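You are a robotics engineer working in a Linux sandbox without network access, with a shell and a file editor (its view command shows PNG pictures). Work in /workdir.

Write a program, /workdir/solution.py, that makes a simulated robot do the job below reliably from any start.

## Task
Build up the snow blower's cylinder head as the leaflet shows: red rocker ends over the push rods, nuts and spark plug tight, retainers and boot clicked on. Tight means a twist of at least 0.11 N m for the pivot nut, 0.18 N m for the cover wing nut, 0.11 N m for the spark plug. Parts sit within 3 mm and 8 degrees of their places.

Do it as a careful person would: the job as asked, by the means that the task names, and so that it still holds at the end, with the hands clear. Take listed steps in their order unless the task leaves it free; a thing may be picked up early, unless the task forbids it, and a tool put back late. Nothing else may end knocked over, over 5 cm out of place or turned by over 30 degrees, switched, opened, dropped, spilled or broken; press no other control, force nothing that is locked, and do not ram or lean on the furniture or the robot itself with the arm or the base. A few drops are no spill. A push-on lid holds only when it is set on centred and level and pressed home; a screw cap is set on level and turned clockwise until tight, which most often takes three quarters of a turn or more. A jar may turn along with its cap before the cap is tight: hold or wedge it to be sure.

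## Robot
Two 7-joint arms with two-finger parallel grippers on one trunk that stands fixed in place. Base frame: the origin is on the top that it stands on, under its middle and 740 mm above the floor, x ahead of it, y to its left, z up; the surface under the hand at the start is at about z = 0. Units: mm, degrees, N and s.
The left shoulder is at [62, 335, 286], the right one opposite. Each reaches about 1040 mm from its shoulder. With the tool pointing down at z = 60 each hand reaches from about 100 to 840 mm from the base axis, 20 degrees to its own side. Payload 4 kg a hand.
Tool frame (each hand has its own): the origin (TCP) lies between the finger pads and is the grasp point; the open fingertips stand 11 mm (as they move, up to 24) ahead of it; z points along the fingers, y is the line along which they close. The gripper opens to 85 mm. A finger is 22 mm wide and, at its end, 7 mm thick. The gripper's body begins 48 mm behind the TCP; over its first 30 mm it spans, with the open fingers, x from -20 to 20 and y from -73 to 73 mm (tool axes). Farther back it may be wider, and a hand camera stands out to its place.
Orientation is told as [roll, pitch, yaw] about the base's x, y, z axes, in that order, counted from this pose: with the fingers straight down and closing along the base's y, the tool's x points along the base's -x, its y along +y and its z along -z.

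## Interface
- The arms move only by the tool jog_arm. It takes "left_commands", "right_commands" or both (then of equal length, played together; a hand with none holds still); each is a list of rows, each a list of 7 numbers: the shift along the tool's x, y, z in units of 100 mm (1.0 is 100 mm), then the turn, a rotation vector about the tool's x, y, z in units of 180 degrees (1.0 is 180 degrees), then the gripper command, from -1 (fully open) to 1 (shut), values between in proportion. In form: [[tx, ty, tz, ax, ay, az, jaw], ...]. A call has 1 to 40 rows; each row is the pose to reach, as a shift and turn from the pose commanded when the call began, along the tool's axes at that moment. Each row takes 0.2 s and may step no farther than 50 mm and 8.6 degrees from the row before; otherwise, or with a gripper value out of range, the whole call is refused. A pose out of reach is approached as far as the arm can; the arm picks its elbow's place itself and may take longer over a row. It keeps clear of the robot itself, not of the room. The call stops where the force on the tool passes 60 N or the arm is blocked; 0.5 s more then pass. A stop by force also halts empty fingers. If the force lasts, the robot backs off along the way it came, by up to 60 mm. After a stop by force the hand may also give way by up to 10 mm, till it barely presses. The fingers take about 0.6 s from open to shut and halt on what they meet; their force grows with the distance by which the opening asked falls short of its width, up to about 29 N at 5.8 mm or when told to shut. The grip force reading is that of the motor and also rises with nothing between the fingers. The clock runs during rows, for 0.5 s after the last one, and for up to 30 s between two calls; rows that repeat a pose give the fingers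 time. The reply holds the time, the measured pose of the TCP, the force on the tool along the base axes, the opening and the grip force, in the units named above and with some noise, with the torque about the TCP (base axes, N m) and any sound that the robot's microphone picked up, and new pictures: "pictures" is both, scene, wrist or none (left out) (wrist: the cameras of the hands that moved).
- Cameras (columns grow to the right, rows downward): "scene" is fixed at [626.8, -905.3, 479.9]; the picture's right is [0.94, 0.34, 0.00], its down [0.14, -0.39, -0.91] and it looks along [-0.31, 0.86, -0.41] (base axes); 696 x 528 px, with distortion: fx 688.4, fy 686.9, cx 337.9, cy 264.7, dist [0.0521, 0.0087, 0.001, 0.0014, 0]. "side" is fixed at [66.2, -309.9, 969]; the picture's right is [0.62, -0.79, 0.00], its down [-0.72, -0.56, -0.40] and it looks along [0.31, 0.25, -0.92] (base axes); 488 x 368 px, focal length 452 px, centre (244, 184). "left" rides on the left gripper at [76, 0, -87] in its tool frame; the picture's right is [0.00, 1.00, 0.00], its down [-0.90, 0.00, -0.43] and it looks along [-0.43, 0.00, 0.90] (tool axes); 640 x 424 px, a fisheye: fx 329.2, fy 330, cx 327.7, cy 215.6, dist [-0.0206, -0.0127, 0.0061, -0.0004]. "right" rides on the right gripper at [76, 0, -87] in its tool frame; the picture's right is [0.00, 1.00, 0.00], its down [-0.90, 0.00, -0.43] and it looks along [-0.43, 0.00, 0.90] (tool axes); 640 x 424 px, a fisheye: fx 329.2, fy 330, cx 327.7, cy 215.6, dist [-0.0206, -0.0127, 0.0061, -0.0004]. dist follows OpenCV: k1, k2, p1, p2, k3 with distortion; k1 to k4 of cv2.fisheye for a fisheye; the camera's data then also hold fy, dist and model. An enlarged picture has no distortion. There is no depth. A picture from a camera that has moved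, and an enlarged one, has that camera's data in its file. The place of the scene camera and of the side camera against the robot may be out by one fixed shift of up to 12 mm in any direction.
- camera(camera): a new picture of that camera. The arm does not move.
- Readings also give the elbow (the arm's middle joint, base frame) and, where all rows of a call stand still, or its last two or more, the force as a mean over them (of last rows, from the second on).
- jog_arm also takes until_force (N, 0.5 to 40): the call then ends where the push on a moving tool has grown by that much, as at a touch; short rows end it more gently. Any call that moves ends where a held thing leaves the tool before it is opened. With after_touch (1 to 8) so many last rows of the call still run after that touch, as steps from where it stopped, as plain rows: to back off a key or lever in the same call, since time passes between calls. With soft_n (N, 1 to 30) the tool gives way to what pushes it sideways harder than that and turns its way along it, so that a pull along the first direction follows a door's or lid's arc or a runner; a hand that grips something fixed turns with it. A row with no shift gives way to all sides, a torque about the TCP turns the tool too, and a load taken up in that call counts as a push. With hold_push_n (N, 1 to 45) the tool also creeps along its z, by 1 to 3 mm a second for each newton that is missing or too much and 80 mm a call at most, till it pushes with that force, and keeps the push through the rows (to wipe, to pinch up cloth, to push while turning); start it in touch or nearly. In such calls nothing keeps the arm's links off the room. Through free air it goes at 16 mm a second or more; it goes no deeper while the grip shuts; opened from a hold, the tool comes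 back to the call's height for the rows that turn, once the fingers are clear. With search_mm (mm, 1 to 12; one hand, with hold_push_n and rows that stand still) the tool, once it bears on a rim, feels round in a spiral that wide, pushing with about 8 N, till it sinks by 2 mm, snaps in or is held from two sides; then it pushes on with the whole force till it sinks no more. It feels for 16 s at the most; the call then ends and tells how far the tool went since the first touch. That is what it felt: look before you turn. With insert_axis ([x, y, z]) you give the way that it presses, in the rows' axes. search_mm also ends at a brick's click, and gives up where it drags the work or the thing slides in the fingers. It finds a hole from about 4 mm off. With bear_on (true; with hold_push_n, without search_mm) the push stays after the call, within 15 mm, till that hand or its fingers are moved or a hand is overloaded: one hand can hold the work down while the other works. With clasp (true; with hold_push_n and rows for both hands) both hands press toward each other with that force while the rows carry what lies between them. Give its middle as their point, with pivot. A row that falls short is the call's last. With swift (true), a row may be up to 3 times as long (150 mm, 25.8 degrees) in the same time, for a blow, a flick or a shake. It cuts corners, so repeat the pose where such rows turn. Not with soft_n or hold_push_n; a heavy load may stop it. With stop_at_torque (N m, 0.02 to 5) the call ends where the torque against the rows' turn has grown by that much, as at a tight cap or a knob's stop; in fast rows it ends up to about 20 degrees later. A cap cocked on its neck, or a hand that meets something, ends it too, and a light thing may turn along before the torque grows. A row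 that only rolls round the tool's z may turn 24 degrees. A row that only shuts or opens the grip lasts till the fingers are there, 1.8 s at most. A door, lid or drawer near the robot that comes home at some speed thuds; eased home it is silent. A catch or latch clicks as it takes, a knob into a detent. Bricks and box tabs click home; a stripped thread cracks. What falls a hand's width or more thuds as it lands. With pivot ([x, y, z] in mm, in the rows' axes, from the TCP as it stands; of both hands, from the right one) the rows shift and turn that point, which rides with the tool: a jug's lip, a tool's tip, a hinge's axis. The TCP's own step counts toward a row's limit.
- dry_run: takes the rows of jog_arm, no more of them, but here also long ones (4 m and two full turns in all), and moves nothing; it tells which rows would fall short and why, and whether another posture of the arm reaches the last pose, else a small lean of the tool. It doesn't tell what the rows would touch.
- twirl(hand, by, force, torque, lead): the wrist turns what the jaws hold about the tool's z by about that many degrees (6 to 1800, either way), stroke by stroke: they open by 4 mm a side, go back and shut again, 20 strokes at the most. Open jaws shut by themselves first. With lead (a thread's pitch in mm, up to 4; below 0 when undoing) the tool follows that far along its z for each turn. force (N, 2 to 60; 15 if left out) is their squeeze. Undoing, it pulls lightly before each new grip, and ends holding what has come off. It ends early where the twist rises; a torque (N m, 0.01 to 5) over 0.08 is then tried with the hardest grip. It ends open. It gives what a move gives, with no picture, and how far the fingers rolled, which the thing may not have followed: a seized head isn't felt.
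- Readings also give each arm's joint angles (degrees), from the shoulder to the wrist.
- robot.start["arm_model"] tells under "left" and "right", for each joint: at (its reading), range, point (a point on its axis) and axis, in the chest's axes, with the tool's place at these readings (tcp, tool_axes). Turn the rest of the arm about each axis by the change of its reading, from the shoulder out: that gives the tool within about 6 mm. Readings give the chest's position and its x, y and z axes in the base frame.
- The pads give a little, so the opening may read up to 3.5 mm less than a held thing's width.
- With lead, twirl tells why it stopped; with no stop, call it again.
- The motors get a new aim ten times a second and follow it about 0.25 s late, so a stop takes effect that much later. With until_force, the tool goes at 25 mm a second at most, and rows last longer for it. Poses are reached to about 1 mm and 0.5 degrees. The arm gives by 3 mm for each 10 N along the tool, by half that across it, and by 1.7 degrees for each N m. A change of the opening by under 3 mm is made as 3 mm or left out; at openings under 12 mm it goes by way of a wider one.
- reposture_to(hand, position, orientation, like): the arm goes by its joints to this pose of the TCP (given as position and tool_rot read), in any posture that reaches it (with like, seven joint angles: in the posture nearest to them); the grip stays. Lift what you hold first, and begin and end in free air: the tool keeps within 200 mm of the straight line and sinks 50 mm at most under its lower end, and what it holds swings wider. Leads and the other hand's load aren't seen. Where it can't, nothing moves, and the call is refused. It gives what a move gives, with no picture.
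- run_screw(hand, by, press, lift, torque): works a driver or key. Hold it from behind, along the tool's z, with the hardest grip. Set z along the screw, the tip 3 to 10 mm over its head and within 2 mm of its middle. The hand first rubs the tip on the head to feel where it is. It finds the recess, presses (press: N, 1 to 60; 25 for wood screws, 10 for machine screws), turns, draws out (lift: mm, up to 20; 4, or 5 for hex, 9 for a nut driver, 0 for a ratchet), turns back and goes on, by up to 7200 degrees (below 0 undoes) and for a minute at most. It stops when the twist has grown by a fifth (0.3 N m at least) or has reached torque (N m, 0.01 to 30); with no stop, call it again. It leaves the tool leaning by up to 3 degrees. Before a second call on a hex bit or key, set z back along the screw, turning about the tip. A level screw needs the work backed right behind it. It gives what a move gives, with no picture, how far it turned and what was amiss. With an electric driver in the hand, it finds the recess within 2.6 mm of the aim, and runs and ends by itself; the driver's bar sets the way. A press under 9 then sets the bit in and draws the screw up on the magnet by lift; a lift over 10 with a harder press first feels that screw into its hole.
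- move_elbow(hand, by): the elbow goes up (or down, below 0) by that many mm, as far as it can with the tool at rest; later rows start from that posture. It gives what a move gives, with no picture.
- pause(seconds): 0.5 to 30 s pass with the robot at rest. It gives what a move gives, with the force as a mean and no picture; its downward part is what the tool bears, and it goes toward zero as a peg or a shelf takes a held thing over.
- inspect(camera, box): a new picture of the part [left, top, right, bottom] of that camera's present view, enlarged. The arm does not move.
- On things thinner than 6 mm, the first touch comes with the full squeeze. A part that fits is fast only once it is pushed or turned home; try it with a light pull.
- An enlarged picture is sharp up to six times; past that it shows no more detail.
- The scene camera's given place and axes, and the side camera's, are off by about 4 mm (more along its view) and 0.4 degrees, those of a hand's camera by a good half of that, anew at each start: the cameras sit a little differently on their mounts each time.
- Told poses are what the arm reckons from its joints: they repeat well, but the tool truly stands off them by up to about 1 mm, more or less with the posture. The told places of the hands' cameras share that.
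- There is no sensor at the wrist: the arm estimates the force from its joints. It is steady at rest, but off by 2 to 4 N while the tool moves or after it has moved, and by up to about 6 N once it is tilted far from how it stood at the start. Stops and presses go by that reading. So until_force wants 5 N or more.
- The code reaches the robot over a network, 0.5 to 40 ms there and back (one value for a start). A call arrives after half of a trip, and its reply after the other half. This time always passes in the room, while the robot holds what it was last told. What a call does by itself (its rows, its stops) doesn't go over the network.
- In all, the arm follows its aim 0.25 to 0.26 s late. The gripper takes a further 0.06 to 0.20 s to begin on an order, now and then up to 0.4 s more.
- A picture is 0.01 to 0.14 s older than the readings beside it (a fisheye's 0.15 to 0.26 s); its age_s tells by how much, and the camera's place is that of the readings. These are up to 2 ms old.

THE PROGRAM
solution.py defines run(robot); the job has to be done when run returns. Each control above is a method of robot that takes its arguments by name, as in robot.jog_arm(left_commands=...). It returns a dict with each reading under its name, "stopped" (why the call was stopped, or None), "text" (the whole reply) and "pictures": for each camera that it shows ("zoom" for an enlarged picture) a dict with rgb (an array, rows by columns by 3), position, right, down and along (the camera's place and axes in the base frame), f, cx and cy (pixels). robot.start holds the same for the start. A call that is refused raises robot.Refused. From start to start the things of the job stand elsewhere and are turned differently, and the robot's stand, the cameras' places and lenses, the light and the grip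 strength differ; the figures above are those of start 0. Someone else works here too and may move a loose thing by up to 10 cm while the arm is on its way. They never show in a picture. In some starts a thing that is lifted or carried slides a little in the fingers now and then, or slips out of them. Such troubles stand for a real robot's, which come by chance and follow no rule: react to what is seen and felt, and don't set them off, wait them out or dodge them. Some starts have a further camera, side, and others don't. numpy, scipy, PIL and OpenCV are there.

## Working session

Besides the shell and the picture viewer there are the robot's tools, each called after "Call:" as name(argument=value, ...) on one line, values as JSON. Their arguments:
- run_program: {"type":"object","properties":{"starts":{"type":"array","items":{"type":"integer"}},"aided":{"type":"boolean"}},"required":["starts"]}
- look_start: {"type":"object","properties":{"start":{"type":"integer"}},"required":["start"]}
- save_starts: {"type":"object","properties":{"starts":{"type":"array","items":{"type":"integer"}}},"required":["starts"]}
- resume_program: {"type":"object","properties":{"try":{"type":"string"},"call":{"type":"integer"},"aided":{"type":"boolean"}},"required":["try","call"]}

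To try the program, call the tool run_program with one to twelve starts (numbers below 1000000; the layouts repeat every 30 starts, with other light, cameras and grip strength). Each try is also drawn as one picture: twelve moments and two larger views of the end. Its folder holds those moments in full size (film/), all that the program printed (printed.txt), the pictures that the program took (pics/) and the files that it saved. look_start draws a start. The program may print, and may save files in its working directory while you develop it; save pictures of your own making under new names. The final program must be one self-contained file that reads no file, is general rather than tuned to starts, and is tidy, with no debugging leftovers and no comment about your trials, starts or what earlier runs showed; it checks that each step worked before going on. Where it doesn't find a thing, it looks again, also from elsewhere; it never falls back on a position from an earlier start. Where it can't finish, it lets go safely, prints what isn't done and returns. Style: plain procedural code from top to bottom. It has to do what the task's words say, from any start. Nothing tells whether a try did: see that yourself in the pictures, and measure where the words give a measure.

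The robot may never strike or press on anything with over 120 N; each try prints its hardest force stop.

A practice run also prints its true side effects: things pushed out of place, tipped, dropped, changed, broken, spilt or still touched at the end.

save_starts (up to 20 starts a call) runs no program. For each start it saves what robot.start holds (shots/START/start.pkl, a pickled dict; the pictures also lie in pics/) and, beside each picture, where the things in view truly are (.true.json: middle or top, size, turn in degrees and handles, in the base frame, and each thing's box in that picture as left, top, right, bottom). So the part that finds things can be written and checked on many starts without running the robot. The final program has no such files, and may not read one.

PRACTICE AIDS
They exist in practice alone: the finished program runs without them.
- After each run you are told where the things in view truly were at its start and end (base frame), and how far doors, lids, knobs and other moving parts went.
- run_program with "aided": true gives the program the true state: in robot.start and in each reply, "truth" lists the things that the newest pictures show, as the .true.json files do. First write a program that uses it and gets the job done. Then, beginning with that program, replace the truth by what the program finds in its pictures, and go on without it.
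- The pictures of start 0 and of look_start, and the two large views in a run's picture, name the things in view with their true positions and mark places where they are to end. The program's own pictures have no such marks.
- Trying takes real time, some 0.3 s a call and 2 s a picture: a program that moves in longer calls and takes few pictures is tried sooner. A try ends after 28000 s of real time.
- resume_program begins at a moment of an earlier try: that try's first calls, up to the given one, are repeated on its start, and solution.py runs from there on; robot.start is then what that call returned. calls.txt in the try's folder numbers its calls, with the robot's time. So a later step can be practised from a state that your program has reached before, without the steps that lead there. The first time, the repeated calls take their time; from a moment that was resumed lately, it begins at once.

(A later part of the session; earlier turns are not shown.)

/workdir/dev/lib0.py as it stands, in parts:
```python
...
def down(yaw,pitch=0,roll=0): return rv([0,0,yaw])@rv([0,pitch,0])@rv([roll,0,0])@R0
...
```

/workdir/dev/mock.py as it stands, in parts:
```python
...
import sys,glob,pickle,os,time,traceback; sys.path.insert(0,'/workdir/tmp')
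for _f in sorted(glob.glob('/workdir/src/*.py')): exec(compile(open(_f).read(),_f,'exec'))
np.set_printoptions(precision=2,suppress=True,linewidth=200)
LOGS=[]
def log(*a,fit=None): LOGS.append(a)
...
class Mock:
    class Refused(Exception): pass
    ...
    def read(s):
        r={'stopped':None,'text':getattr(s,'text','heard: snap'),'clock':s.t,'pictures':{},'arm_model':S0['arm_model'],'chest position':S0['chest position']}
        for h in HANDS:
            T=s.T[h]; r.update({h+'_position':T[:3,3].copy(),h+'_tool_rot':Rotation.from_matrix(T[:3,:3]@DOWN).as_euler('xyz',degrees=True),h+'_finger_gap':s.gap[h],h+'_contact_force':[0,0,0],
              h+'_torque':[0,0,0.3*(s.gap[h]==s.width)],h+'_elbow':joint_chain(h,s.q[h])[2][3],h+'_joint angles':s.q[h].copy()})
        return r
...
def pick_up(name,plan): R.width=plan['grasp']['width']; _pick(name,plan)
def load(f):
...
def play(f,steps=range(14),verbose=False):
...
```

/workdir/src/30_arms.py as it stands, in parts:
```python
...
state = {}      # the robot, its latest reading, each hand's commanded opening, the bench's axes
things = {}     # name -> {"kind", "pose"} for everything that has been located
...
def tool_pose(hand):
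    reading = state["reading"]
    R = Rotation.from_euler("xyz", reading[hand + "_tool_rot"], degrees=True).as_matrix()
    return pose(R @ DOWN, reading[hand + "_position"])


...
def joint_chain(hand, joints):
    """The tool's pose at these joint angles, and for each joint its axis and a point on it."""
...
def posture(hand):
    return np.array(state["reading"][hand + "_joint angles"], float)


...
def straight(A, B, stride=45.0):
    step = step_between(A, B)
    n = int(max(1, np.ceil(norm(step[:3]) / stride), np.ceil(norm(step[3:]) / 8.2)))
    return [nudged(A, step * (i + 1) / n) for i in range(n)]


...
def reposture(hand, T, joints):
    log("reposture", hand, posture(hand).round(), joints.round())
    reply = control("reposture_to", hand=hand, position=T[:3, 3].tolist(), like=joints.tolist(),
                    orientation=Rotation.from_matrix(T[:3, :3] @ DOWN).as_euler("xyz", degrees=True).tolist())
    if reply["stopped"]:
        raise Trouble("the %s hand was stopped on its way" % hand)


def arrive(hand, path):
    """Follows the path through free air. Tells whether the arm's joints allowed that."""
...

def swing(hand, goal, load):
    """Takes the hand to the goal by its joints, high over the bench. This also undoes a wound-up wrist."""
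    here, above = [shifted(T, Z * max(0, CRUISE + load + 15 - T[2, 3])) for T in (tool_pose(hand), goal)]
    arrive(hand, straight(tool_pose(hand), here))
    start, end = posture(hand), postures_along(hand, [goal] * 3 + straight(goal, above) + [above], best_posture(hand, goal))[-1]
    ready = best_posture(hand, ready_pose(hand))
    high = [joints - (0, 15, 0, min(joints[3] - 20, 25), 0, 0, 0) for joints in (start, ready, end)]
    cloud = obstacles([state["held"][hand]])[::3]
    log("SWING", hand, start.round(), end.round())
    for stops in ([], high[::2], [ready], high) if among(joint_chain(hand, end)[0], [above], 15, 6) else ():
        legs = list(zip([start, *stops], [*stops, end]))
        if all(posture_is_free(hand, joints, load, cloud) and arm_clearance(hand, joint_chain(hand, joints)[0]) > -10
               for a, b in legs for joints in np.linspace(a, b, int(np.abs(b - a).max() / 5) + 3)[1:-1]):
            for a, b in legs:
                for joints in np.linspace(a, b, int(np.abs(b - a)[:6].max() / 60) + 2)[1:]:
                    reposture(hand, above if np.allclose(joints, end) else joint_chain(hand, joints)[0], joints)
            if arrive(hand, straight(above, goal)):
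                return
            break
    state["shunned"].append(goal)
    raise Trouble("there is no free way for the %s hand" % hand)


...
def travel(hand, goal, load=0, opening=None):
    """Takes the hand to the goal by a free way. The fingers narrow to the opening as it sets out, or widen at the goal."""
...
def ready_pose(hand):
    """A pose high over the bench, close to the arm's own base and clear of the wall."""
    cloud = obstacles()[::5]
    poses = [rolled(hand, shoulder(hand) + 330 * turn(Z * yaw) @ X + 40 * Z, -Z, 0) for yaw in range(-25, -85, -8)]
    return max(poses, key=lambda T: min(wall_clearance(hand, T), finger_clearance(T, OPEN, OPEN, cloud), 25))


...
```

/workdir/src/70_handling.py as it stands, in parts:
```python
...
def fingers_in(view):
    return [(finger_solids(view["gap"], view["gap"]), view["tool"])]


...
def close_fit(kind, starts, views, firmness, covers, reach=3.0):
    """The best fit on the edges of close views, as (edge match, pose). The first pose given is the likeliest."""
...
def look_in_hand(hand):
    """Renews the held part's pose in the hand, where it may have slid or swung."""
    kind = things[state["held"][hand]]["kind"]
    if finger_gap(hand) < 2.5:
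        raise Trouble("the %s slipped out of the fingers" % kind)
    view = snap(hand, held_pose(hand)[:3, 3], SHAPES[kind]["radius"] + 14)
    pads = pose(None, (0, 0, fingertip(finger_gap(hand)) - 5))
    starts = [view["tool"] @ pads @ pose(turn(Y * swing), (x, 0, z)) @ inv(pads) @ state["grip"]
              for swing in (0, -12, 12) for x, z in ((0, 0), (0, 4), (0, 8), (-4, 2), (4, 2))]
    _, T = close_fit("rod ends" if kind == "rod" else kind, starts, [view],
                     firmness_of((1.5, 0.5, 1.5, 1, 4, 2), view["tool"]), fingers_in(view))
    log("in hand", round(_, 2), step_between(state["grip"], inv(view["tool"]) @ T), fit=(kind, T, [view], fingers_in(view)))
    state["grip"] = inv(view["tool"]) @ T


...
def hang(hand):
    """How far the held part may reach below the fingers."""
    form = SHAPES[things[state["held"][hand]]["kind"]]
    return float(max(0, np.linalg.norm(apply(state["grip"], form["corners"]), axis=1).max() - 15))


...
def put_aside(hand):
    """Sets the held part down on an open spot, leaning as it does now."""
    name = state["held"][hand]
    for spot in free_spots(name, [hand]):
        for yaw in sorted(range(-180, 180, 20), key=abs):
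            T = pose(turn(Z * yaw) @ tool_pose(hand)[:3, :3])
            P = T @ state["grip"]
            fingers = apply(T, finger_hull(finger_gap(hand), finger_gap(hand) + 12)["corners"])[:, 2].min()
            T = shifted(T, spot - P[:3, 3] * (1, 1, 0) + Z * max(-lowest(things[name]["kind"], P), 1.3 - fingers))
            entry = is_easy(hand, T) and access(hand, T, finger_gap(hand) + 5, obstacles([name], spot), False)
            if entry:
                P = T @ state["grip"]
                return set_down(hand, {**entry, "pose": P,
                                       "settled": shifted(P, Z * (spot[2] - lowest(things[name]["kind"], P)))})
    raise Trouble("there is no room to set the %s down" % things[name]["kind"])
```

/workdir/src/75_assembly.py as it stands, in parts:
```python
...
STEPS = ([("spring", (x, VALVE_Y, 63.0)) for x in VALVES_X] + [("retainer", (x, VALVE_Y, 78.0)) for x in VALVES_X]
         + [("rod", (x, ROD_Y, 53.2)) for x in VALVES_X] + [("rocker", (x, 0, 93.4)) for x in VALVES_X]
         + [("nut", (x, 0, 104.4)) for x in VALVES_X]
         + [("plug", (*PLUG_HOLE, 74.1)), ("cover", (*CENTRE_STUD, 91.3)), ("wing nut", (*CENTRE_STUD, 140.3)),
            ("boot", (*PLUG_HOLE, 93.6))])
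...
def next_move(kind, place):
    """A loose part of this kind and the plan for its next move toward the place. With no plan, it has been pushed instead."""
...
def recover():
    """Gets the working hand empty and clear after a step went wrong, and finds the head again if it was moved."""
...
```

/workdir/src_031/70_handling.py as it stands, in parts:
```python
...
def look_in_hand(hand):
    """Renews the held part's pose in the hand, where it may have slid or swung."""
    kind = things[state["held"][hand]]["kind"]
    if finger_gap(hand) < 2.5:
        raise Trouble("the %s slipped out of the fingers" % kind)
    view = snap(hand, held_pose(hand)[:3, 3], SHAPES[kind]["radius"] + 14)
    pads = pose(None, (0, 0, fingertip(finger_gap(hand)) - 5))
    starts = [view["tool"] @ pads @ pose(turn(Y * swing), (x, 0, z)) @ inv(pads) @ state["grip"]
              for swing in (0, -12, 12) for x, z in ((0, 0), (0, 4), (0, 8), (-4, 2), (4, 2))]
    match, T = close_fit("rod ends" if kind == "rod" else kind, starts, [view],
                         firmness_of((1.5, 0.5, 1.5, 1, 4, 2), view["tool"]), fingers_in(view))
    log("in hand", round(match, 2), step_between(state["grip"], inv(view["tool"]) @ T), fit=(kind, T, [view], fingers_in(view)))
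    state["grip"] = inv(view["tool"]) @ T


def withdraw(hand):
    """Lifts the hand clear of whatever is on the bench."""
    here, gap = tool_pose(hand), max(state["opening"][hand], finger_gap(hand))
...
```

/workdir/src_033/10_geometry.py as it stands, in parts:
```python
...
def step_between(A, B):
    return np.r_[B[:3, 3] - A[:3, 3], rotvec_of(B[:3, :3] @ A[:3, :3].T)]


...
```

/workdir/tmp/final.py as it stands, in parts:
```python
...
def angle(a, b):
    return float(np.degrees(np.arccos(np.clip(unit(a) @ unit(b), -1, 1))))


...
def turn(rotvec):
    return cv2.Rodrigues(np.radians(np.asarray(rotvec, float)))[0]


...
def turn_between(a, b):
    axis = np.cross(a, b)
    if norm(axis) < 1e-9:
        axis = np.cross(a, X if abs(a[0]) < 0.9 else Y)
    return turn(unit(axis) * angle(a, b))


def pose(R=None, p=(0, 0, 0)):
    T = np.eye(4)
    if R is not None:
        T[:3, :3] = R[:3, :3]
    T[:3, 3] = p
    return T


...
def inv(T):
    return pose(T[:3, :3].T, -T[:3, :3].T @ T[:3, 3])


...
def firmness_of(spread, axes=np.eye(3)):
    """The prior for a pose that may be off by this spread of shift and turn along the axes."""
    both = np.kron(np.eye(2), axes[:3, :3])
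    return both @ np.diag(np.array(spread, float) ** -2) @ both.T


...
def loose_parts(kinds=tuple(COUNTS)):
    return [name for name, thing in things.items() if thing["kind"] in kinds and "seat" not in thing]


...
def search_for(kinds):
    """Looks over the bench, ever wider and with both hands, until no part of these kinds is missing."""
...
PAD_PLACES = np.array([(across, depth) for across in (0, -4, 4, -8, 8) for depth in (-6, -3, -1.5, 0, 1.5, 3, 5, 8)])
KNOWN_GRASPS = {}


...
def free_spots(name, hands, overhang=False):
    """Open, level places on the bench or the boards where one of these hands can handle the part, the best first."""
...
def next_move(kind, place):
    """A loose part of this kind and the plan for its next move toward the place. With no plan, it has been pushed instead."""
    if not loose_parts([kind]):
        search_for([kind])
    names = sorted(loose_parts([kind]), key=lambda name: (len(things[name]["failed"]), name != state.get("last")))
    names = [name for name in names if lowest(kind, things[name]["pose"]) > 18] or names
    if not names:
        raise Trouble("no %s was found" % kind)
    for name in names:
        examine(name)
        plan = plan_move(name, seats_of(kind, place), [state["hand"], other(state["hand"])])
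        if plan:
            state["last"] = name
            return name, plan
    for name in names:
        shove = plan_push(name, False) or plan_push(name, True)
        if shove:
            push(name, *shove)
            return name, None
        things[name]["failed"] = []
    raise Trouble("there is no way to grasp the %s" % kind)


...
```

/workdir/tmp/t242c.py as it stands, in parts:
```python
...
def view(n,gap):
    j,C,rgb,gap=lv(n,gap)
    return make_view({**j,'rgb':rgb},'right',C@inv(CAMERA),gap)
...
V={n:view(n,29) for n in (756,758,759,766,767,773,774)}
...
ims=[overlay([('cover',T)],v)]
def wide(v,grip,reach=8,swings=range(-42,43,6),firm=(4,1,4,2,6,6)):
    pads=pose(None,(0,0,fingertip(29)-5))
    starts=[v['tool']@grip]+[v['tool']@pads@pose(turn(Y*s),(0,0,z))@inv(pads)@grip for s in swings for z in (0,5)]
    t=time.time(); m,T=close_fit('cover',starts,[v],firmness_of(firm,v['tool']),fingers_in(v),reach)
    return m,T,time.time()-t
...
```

View /workdir/tmp/m.png

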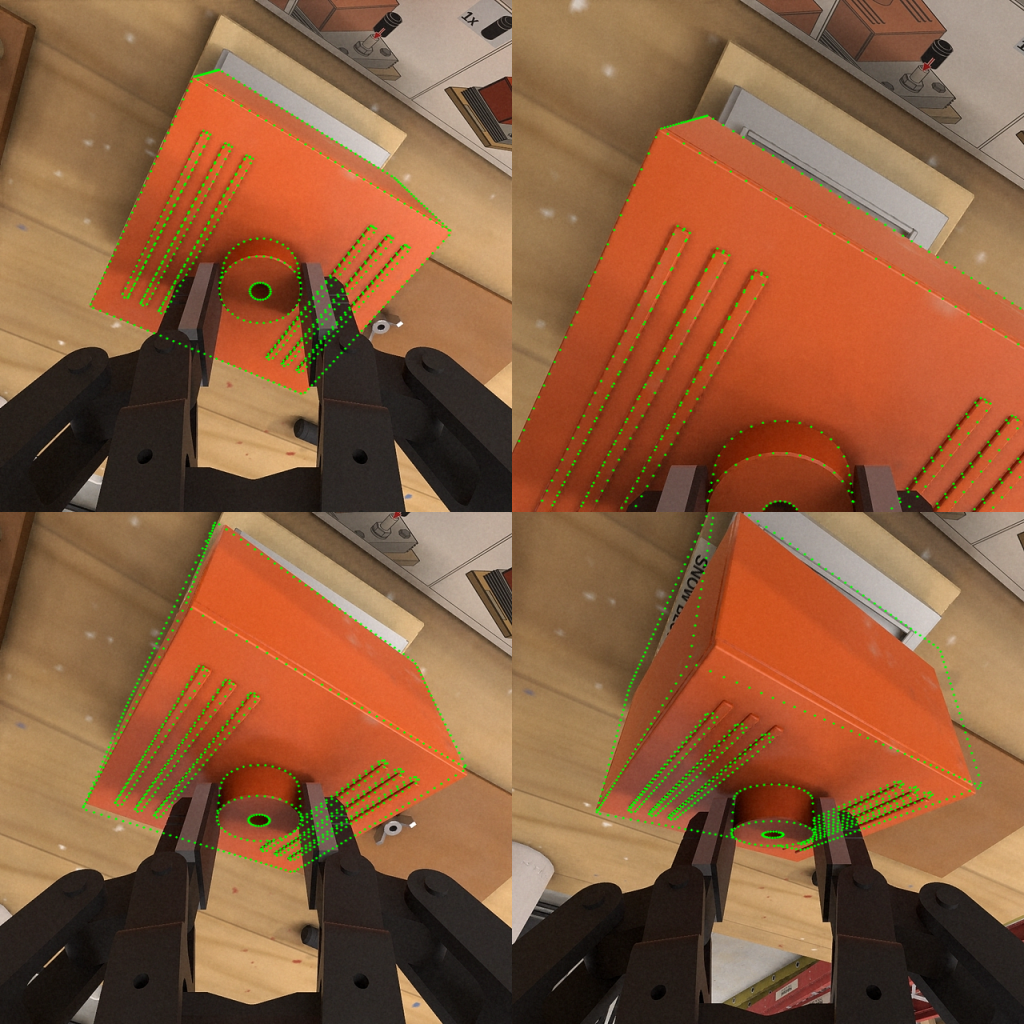

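```bash
cd /workdir; cp solution.py tmp/final_034.py; cp -r src src_034; sed -n '/^def look_in_hand(/,/^def withdraw/p' src/70_handling.py; sed -n '/^def swing(/,/^def go/p' src/30_arms.py | grep -n "log(" 
cat > tmp/fix35.py <<'EOF'
import glob
def sub(a,b):
    hits=[p for p in glob.glob('/workdir/src/*.py') if a in open(p).read()]
    assert len(hits)==1,(a,hits)
    s=open(hits[0]).read(); assert s.count(a)==1,a
    open(hits[0],'w').write(s.replace(a,b))
sub('''    _, T = close_fit("rod ends" if kind == "rod" else kind, starts, [view],
                     firmness_of((1.5, 0.5, 1.5, 1, 4, 2), view["tool"]), fingers_in(view))
''','''    match, T = close_fit("rod ends" if kind == "rod" else kind, starts, [view],
                         firmness_of((1.5, 0.5, 1.5, 1, 4, 2), view["tool"]), fingers_in(view))
    if kind == "cover" and match < 0.42:    # it hangs by its knob, and can swing far about it
        starts = [view["tool"] @ pads @ pose(turn(Y * swing), Z * slide) @ inv(pads) @ state["grip"]
                  for swing in range(-42, 43, 6) for slide in (0, 5)]
        wide_match, swung = close_fit(kind, starts, [view], firmness_of((4, 1, 4, 2, 6, 6), view["tool"]), fingers_in(view), 10)
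        T = swung if wide_match > match + 0.1 else T
''')
sub('log("in hand", round(_, 2)','log("in hand", round(match, 2)')
sub('''    """Sets the held part down on an open spot, leaning as it does now."""
    name = state["held"][hand]
    for spot in free_spots(name, [hand]):
        for yaw in sorted(range(-180, 180, 20), key=abs):
            T = pose(turn(Z * yaw) @ tool_pose(hand)[:3, :3])
''','''    """Sets the held part down on an open spot, leaning as it does now or else with the fingers straight down."""
    name, now = state["held"][hand], tool_pose(hand)[:3, :3]
    leans = [now] * (angle(now[:, 2], -Z) < 62) + [turn_between(now[:, 2], -Z) @ now]
    for R, spot in [(R, spot) for R in leans for spot in free_spots(name, [hand])]:
        for yaw in sorted(range(-180, 180, 20), key=abs):
            T = pose(turn(Z * yaw) @ R)
''')
sub('''            for a, b in legs:
                for joints in np.linspace(a, b, int(np.abs(b - a)[:6].max() / 60) + 2)[1:]:
                    reposture(hand, above if np.allclose(joints, end) else joint_chain(hand, joints)[0], joints)
            if arrive(hand, straight(above, goal)):
                return
            break
''','''            postures = [joints for a, b in legs for joints in np.linspace(a, b, int(np.abs(b - a)[:6].max() / 60) + 2)[1:]]
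            if pass_through(hand, postures, above):
                if arrive(hand, straight(above, goal)):
                    return
                break
''')
sub('''def swing(hand, goal, load):
''','''def pass_through(hand, postures, goal):
    """Goes from posture to posture, the last of them at the goal. Where one is refused, it goes back. Tells whether it arrived."""
    way_back = []
    for joints in postures:
        left = tool_pose(hand), posture(hand)
        try:
            reposture(hand, goal if joints is postures[-1] else joint_chain(hand, joints)[0], joints)
        except state["robot"].Refused:
            for T, before in reversed(way_back):
                reposture(hand, T, before)
            return False
        way_back.append(left)
    return True


def swing(hand, goal, load):
''')
sub('''Goes from posture to posture, the last of them at the goal. Where one is refused, it goes back. Tells whether it arrived.''',
    '''Goes through the postures to the goal, and back again if one of them is refused. Tells whether it arrived.''')
sub('''    if not loose_parts([kind]):
        search_for([kind])
''','''    KNOWN_GRASPS.clear()
    if not loose_parts([kind]):
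        search_for([kind])
''')
sub("KNOWN_GRASPS = {}\n","KNOWN_GRASPS = {}   # the grasps listed while one move is being planned\n")
EOF
python3 tmp/fix35.py && python3 dev/clean.py tmp/final.py && diff tmp/final_034.py tmp/final.py; sed -n '/^def posture(/,/^def /p;/^def turn_between(/,/^def /p' tmp/final.py; head -c 1500 dev/mock.py; tail -25 dev/mock.py
```

```text
def look_in_hand(hand):
    """Renews the held part's pose in the hand, where it may have slid or swung."""
    kind = things[state["held"][hand]]["kind"]
    if finger_gap(hand) < 2.5:
        raise Trouble("the %s slipped out of the fingers" % kind)
    view = snap(hand, held_pose(hand)[:3, 3], SHAPES[kind]["radius"] + 14)
    pads = pose(None, (0, 0, fingertip(finger_gap(hand)) - 5))
    starts = [view["tool"] @ pads @ pose(turn(Y * swing), (x, 0, z)) @ inv(pads) @ state["grip"]
              for swing in (0, -12, 12) for x, z in ((0, 0), (0, 4), (0, 8), (-4, 2), (4, 2))]
    _, T = close_fit("rod ends" if kind == "rod" else kind, starts, [view],
                     firmness_of((1.5, 0.5, 1.5, 1, 4, 2), view["tool"]), fingers_in(view))
    log("in hand", round(_, 2), step_between(state["grip"], inv(view["tool"]) @ T), fit=(kind, T, [view], fingers_in(view)))
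    state["grip"] = inv(view["tool"]) @ T


def withdraw(hand):
9:    log("SWING", hand, start.round(), end.round())
unused top-level []
undefined []
2648 lines; longest 130 over 130: 0
700a701,715
> def pass_through(hand, postures, goal):
>     """Goes through the postures to the goal, and back again if one of them is refused. Tells whether it arrived."""
>     way_back = []
>     for joints in postures:
>         left = tool_pose(hand), posture(hand)
>         try:
>             reposture(hand, goal if joints is postures[-1] else joint_chain(hand, joints)[0], joints)
>         except state["robot"].Refused:
>             for T, before in reversed(way_back):
>                 reposture(hand, T, before)
>             return False
>         way_back.append(left)
>     return True
> 
> 
713,718c728,732
<             for a, b in legs:
<                 for joints in np.linspace(a, b, int(np.abs(b - a)[:6].max() / 60) + 2)[1:]:
<                     reposture(hand, above if np.allclose(joints, end) else joint_chain(hand, joints)[0], joints)
<             if arrive(hand, straight(above, goal)):
<                 return
<             break
---
>             postures = [joints for a, b in legs for joints in np.linspace(a, b, int(np.abs(b - a)[:6].max() / 60) + 2)[1:]]
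>             if pass_through(hand, postures, above):
>                 if arrive(hand, straight(above, goal)):
>                     return
>                 break
1653c1667
< KNOWN_GRASPS = {}
---
> KNOWN_GRASPS = {}   # the grasps listed while one move is being planned
2084,2085c2098,2104
<     _, T = close_fit("rod ends" if kind == "rod" else kind, starts, [view],
<                      firmness_of((1.5, 0.5, 1.5, 1, 4, 2), view["tool"]), fingers_in(view))
---
>     match, T = close_fit("rod ends" if kind == "rod" else kind, starts, [view],
>                          firmness_of((1.5, 0.5, 1.5, 1, 4, 2), view["tool"]), fingers_in(view))
>     if kind == "cover" and match < 0.42:    # it hangs by its knob, and can swing far about it
>         starts = [view["tool"] @ pads @ pose(turn(Y * swing), Z * slide) @ inv(pads) @ state["grip"]
>                   for swing in range(-42, 43, 6) for slide in (0, 5)]
>         wide_match, swung = close_fit(kind, starts, [view], firmness_of((4, 1, 4, 2, 6, 6), view["tool"]), fingers_in(view), 10)
>         T = swung if wide_match > match + 0.1 else T
2189,2191c2208,2211
<     """Sets the held part down on an open spot, leaning as it does now."""
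<     name = state["held"][hand]
<     for spot in free_spots(name, [hand]):
---
>     """Sets the held part down on an open spot, leaning as it does now or else with the fingers straight down."""
>     name, now = state["held"][hand], tool_pose(hand)[:3, :3]
>     leans = [now] * (angle(now[:, 2], -Z) < 62) + [turn_between(now[:, 2], -Z) @ now]
>     for R, spot in [(R, spot) for R in leans for spot in free_spots(name, [hand])]:
2193c2213
<             T = pose(turn(Z * yaw) @ tool_pose(hand)[:3, :3])
---
>             T = pose(turn(Z * yaw) @ R)
2532a2553
>     KNOWN_GRASPS.clear()
def turn_between(a, b):
    axis = np.cross(a, b)
    if norm(axis) < 1e-9:
        axis = np.cross(a, X if abs(a[0]) < 0.9 else Y)
    return turn(unit(axis) * angle(a, b))


def pose(R=None, p=(0, 0, 0)):
def posture(hand):
    return np.array(state["reading"][hand + "_joint angles"], float)


def postures_along(hand, path, start):
"""kinematic mock: perfect arm and vision; checks flow, planning and model collisions"""
import sys,glob,pickle,os,time,traceback; sys.path.insert(0,'/workdir/tmp')
for _f in sorted(glob.glob('/workdir/src/*.py')): exec(compile(open(_f).read(),_f,'exec'))
np.set_printoptions(precision=2,suppress=True,linewidth=200)
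LOGS=[]
def log(*a,fit=None): LOGS.append(a)
S0=pickle.load(open('/workdir/shots/0/start.pkl','rb'))
def jac(h,q):
    T,ax,pt=joint_chain(h,q); return T,np.c_[np.radians(np.cross(ax,T[:3,3]-pt)),ax].T,pt
def ik(h,q,G,n=2):
    q=q.copy()
    for _ in range(n):
        T,J,_=jac(h,q); e=step_between(T,G); e/=max(1,norm(e[:3])/60,norm(e[3:])/15); W=np.r_[.2,.2,.2,1,1,1]; J=J*W[:,None]
        d=J.T@np.linalg.solve(J@J.T+1e-4*np.eye(6),e*W); over=q+d-np.clip(q+d,LIM[:,0],LIM[:,1])
        if over.any(): F=J*(over==0); d=d-over+F.T@np.linalg.solve(F@F.T+1e-3*np.eye(6),J@over)
        q=np.clip(q+d,LIM[:,0],LIM[:,1])
    return q
LIM=np.array(S0['arm_model']['left']['range'])
class Mock:
    class Refused(Exception): pass
    def __init__(s,T):
        state['arm model']=S0['arm_model']; state['reading']={'chest position':S0['chest position']}; s.q={}; s.worst=-999; s.unwinds=0
        for h in HANDS:
            o=T[h][:3,3]-shoulder(h); s.q[h]=ik(h,np.array([np.degrees(np.arctan2(o[1],o[0]))*(1 if h=='right' else -1),3,0,100,0,77,0.]),T[h],20)
        s.T=T; s.gap={h:OPEN for h in HANDS}; s.t=0; s.width=10; s.pics=0; s.start=s.read()
    def read(s):
        r={'stop    for t in things.values():
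        if t['kind'] in COUNTS: t['failed']=[]
        if t['kind']=='retainer':
            if t['pose'][2,2]<0: t['pose']=t['pose']@FLIP
            if t['pose'][2,3]<12: t['wrong']=1
    activate('left'); activate('right')
def play(f,steps=range(14),verbose=False):
    load(f); line=''
    for i in steps:
        kind,place=STEPS[i]; LOGS.clear(); t0=time.time()
        tr=do_step(kind,place)
        line+=' %s %s%s'%(kind[:3],'>'.join(a[2][0][0]+'%d'%a[2][1] if a[2] else 'NONE' for a in [(b[0],b[1],b[2] and b[0]=='PUSH' and (b[2][0].upper(),0) or b[2]) for b in LOGS if b[0] in('PLAN','PUSH')]).replace('NONE>'*7,'')[:40],''.join('[%d]'%(a[1]-a[2]) for a in [a for a in LOGS if a[0]=='range'][-1:]))
        line+='S'*sum(a[0]=='SWING' for a in LOGS)
        if time.time()-t0>15: line+='(%ds)'%(time.time()-t0)
        for a in {str(a) for a in LOGS if a[0] in('TROUBLE','BAD ROW')}: line+=' !!'+a[10:60] if 'click' not in a else '~'
        if verbose:
            for a in LOGS: print(*a)
        if tr and not loose_parts([kind]): print(f,line,[str(a)[:150] for a in LOGS[:8]]); return
        if tr:
            n=loose_parts([kind])[0]; things[n].update(seat=np.array(place),pose=things['head']['pose']@pose(None,place)); state['held']={h:None for h in HANDS}
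    leave(); print(f.split('/')[-1],line,'t',round(R.t),'pics',R.pics,'unw',R.unwinds,'elbow',round(R.worst),{k[:30]:v for k,v in BAD.items() if v>186},flush=True); BAD.clear()
if __name__=='__main__':
    for f in sys.argv[1:]:
        try: play(f)
        except Exception: print(f,traceback.format_exc()[-400:])
```

```bash
cd /workdir/dev; export OMP_NUM_THREADS=1; sed -n '/def reposture_to/,/def [a-z_]*(s/p' mock.py | head -14 | cut -c1-220; ls worlds | tr '\n' ' '
(timeout 170 python3 -c "
import sys,resource; sys.argv=['m']
exec(open('mock.py').read().split('if __name__')[0])
play('worlds/5'); print('rss',resource.getrusage(0).ru_maxrss/1e3)" > ../tmp/mock5.txt 2>&1 &)
cat > ../tmp/t250.py <<'EOF'
exec(open('/workdir/dev/mock.py').read().split('if __name__')[0])
load('worlds/26')
# hold the plug, then stand the hand nearly level, high up
name,plan=next_move('plug',STEPS[10][1]); pick_up(name,plan); hand=plan['hand']; print(hand,state['held'])
q=posture(hand); T0=tool_pose(hand)
travel(hand,ready_pose(hand),hang(hand))
q=posture(hand); q1=q-(0,-10,0,25,0,45,0)
print('way back test'); real=R.reposture_to; n=[0]
def flaky(**k):
    n[0]+=1
    if n[0]==3: raise R.Refused('no')
    return real(**k)
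R.reposture_to=flaky
print(pass_through(hand,list(np.linspace(q,q1,4)[1:]),joint_chain(hand,q1)[0]),n,posture(hand)-q)
R.reposture_to=real
print(pass_through(hand,list(np.linspace(q,q1,4)[1:]),joint_chain(hand,q1)[0]),'lean',angle(tool_pose(hand)[:3,2],-Z),tool_pose(hand)[:3,3])
t=time.time(); LOGS.clear(); recover(); print(state['held'],things[name]['pose'][:3,3],tool_pose(hand)[:3,3],round(time.time()-t,1),[a[0] for a in LOGS],BAD)
EOF
timeout 100 python3 ../tmp/t250.py
cat > ../tmp/t242d.py <<'EOF'
s=open('/workdir/tmp/t242c.py').read(); exec(s[:s.index("def wide(")])
things['cover 1']=dict(kind='cover',pose=T,failed=[]); state['held']['right']='cover 1'; state['grip']=grip
finger_gap=lambda h:29
for n in (758,766,773):
    snap=lambda *a:V[n]; tool_pose=lambda h:V[n]['tool']
    look_in_hand('right'); print(n,step_between(grip,state['grip']))
EOF
timeout 60 python3 ../tmp/t242d.py; sleep 20; cat ../tmp/mock5.txt | cut -c1-400
```

```text
    def reposture_to(s,hand,position,orientation,like):
        s.T[hand]=pose(Rotation.from_euler('xyz',orientation,degrees=True).as_matrix()@DOWN,position); q=ik(hand,np.array(like,float),s.T[hand],20); s.t+=np.abs(q-s.q[hand]).max()/20; assert norm(q-like)<25,(q,like); s.q
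STRICT=True; BAD={}; TRACE=os.environ.get('TRACE')
import warnings; warnings.simplefilter('ignore')
def snap(hand,target,radius): R.pics+=1; return dict(gap=finger_gap(hand),tool=tool_pose(hand),pose=tool_pose(hand)@CAMERA,hand=hand,f=1000)
def close_fit(kind,starts,*a): return 0.6,starts[0]
def identify(site,kinds,views,masks,but=(),**k): return [(0.8,kinds[0],things[but[0]]['pose'])] if views else []
0 1 10 11 12 13 14 15 16 17 18 19 2 20 21 22 23 24 25 26 27 28 29 3 4 5 6 7 8 9 right {'left': None, 'right': 'plug 1'}
way back test
False [5] [-0. -0.  0. -0. -0.  0. -0.]
True lean 61.780884271852244 [ 678.65 -591.12  568.61]
{'left': None, 'right': None} [ 344.39 -402.41   11.2 ] [ 336.9  -399.6    76.91] 0.3 ['in hand'] {}
758 0.2626765747898626 grip [ 1.61  1.31 33.93] vs seat [ 1.89  0.42 60.51 -2.96 -2.31  0.45] tool [ 458.31 -132.9   185.75]
758 0.6445528206054144 grip [ 0.87 -2.09 55.77] vs seat [-1.67  0.59 38.69  0.52  0.1   0.19] tool [ 458.31 -132.9   185.75]
Traceback (most recent call last):
  File "/workdir/dev/../tmp/t242d.py", line 6, in <module>
    look_in_hand('right'); print(n,step_between(grip,state['grip']))
    ~~~~~~~~~~~~^^^^^^^^^
  File "/workdir/src/70_handling.py", line 123, in look_in_hand
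    if finger_gap(hand) < 2.5:
       ~~~~~~~~~~^^^^^^
  File "/workdir/src/30_arms.py", line 34, in finger_gap
    return state["reading"][hand + "_finger_gap"]
           ~~~~~^^^^^^^^^^^
KeyError: 'reading'
```

```bash
cd /workdir/dev; export OMP_NUM_THREADS=1; sed -i 's/^finger_gap=lambda h:29/import off; off.finger_gap=lambda h:29; off.log=lambda *a,**k:None/; s/snap=lambda \*a:V\[n\]; tool_pose=/off.snap=lambda *a:V[n]; off.tool_pose=/' ../tmp/t242d.py; timeout 60 python3 ../tmp/t242d.py | tail -3; for i in $(seq 25); do grep -q rss ../tmp/mock5.txt && break; sleep 3; done; cat ../tmp/mock5.txt | cut -c1-400
```

```text
758 [ 0.01 -0.   -0.01  0.01 -0.01  0.01]
766 [10.75  1.32 -3.31 -1.47 20.56  4.04]
773 [16.4   0.26 -5.59  0.92 30.62  6.71]
5  spr r1 spr l2>r1 ret r1 ret r1 rod r1 rod r1 roc r1 roc r1 nut r1[84] nut r1[84] plu r2>r1[296] cov r1 win r1[296] boo r3>r2>r1 t 904 pics 156 unw 8 elbow 141 {}
rss 147.456
```

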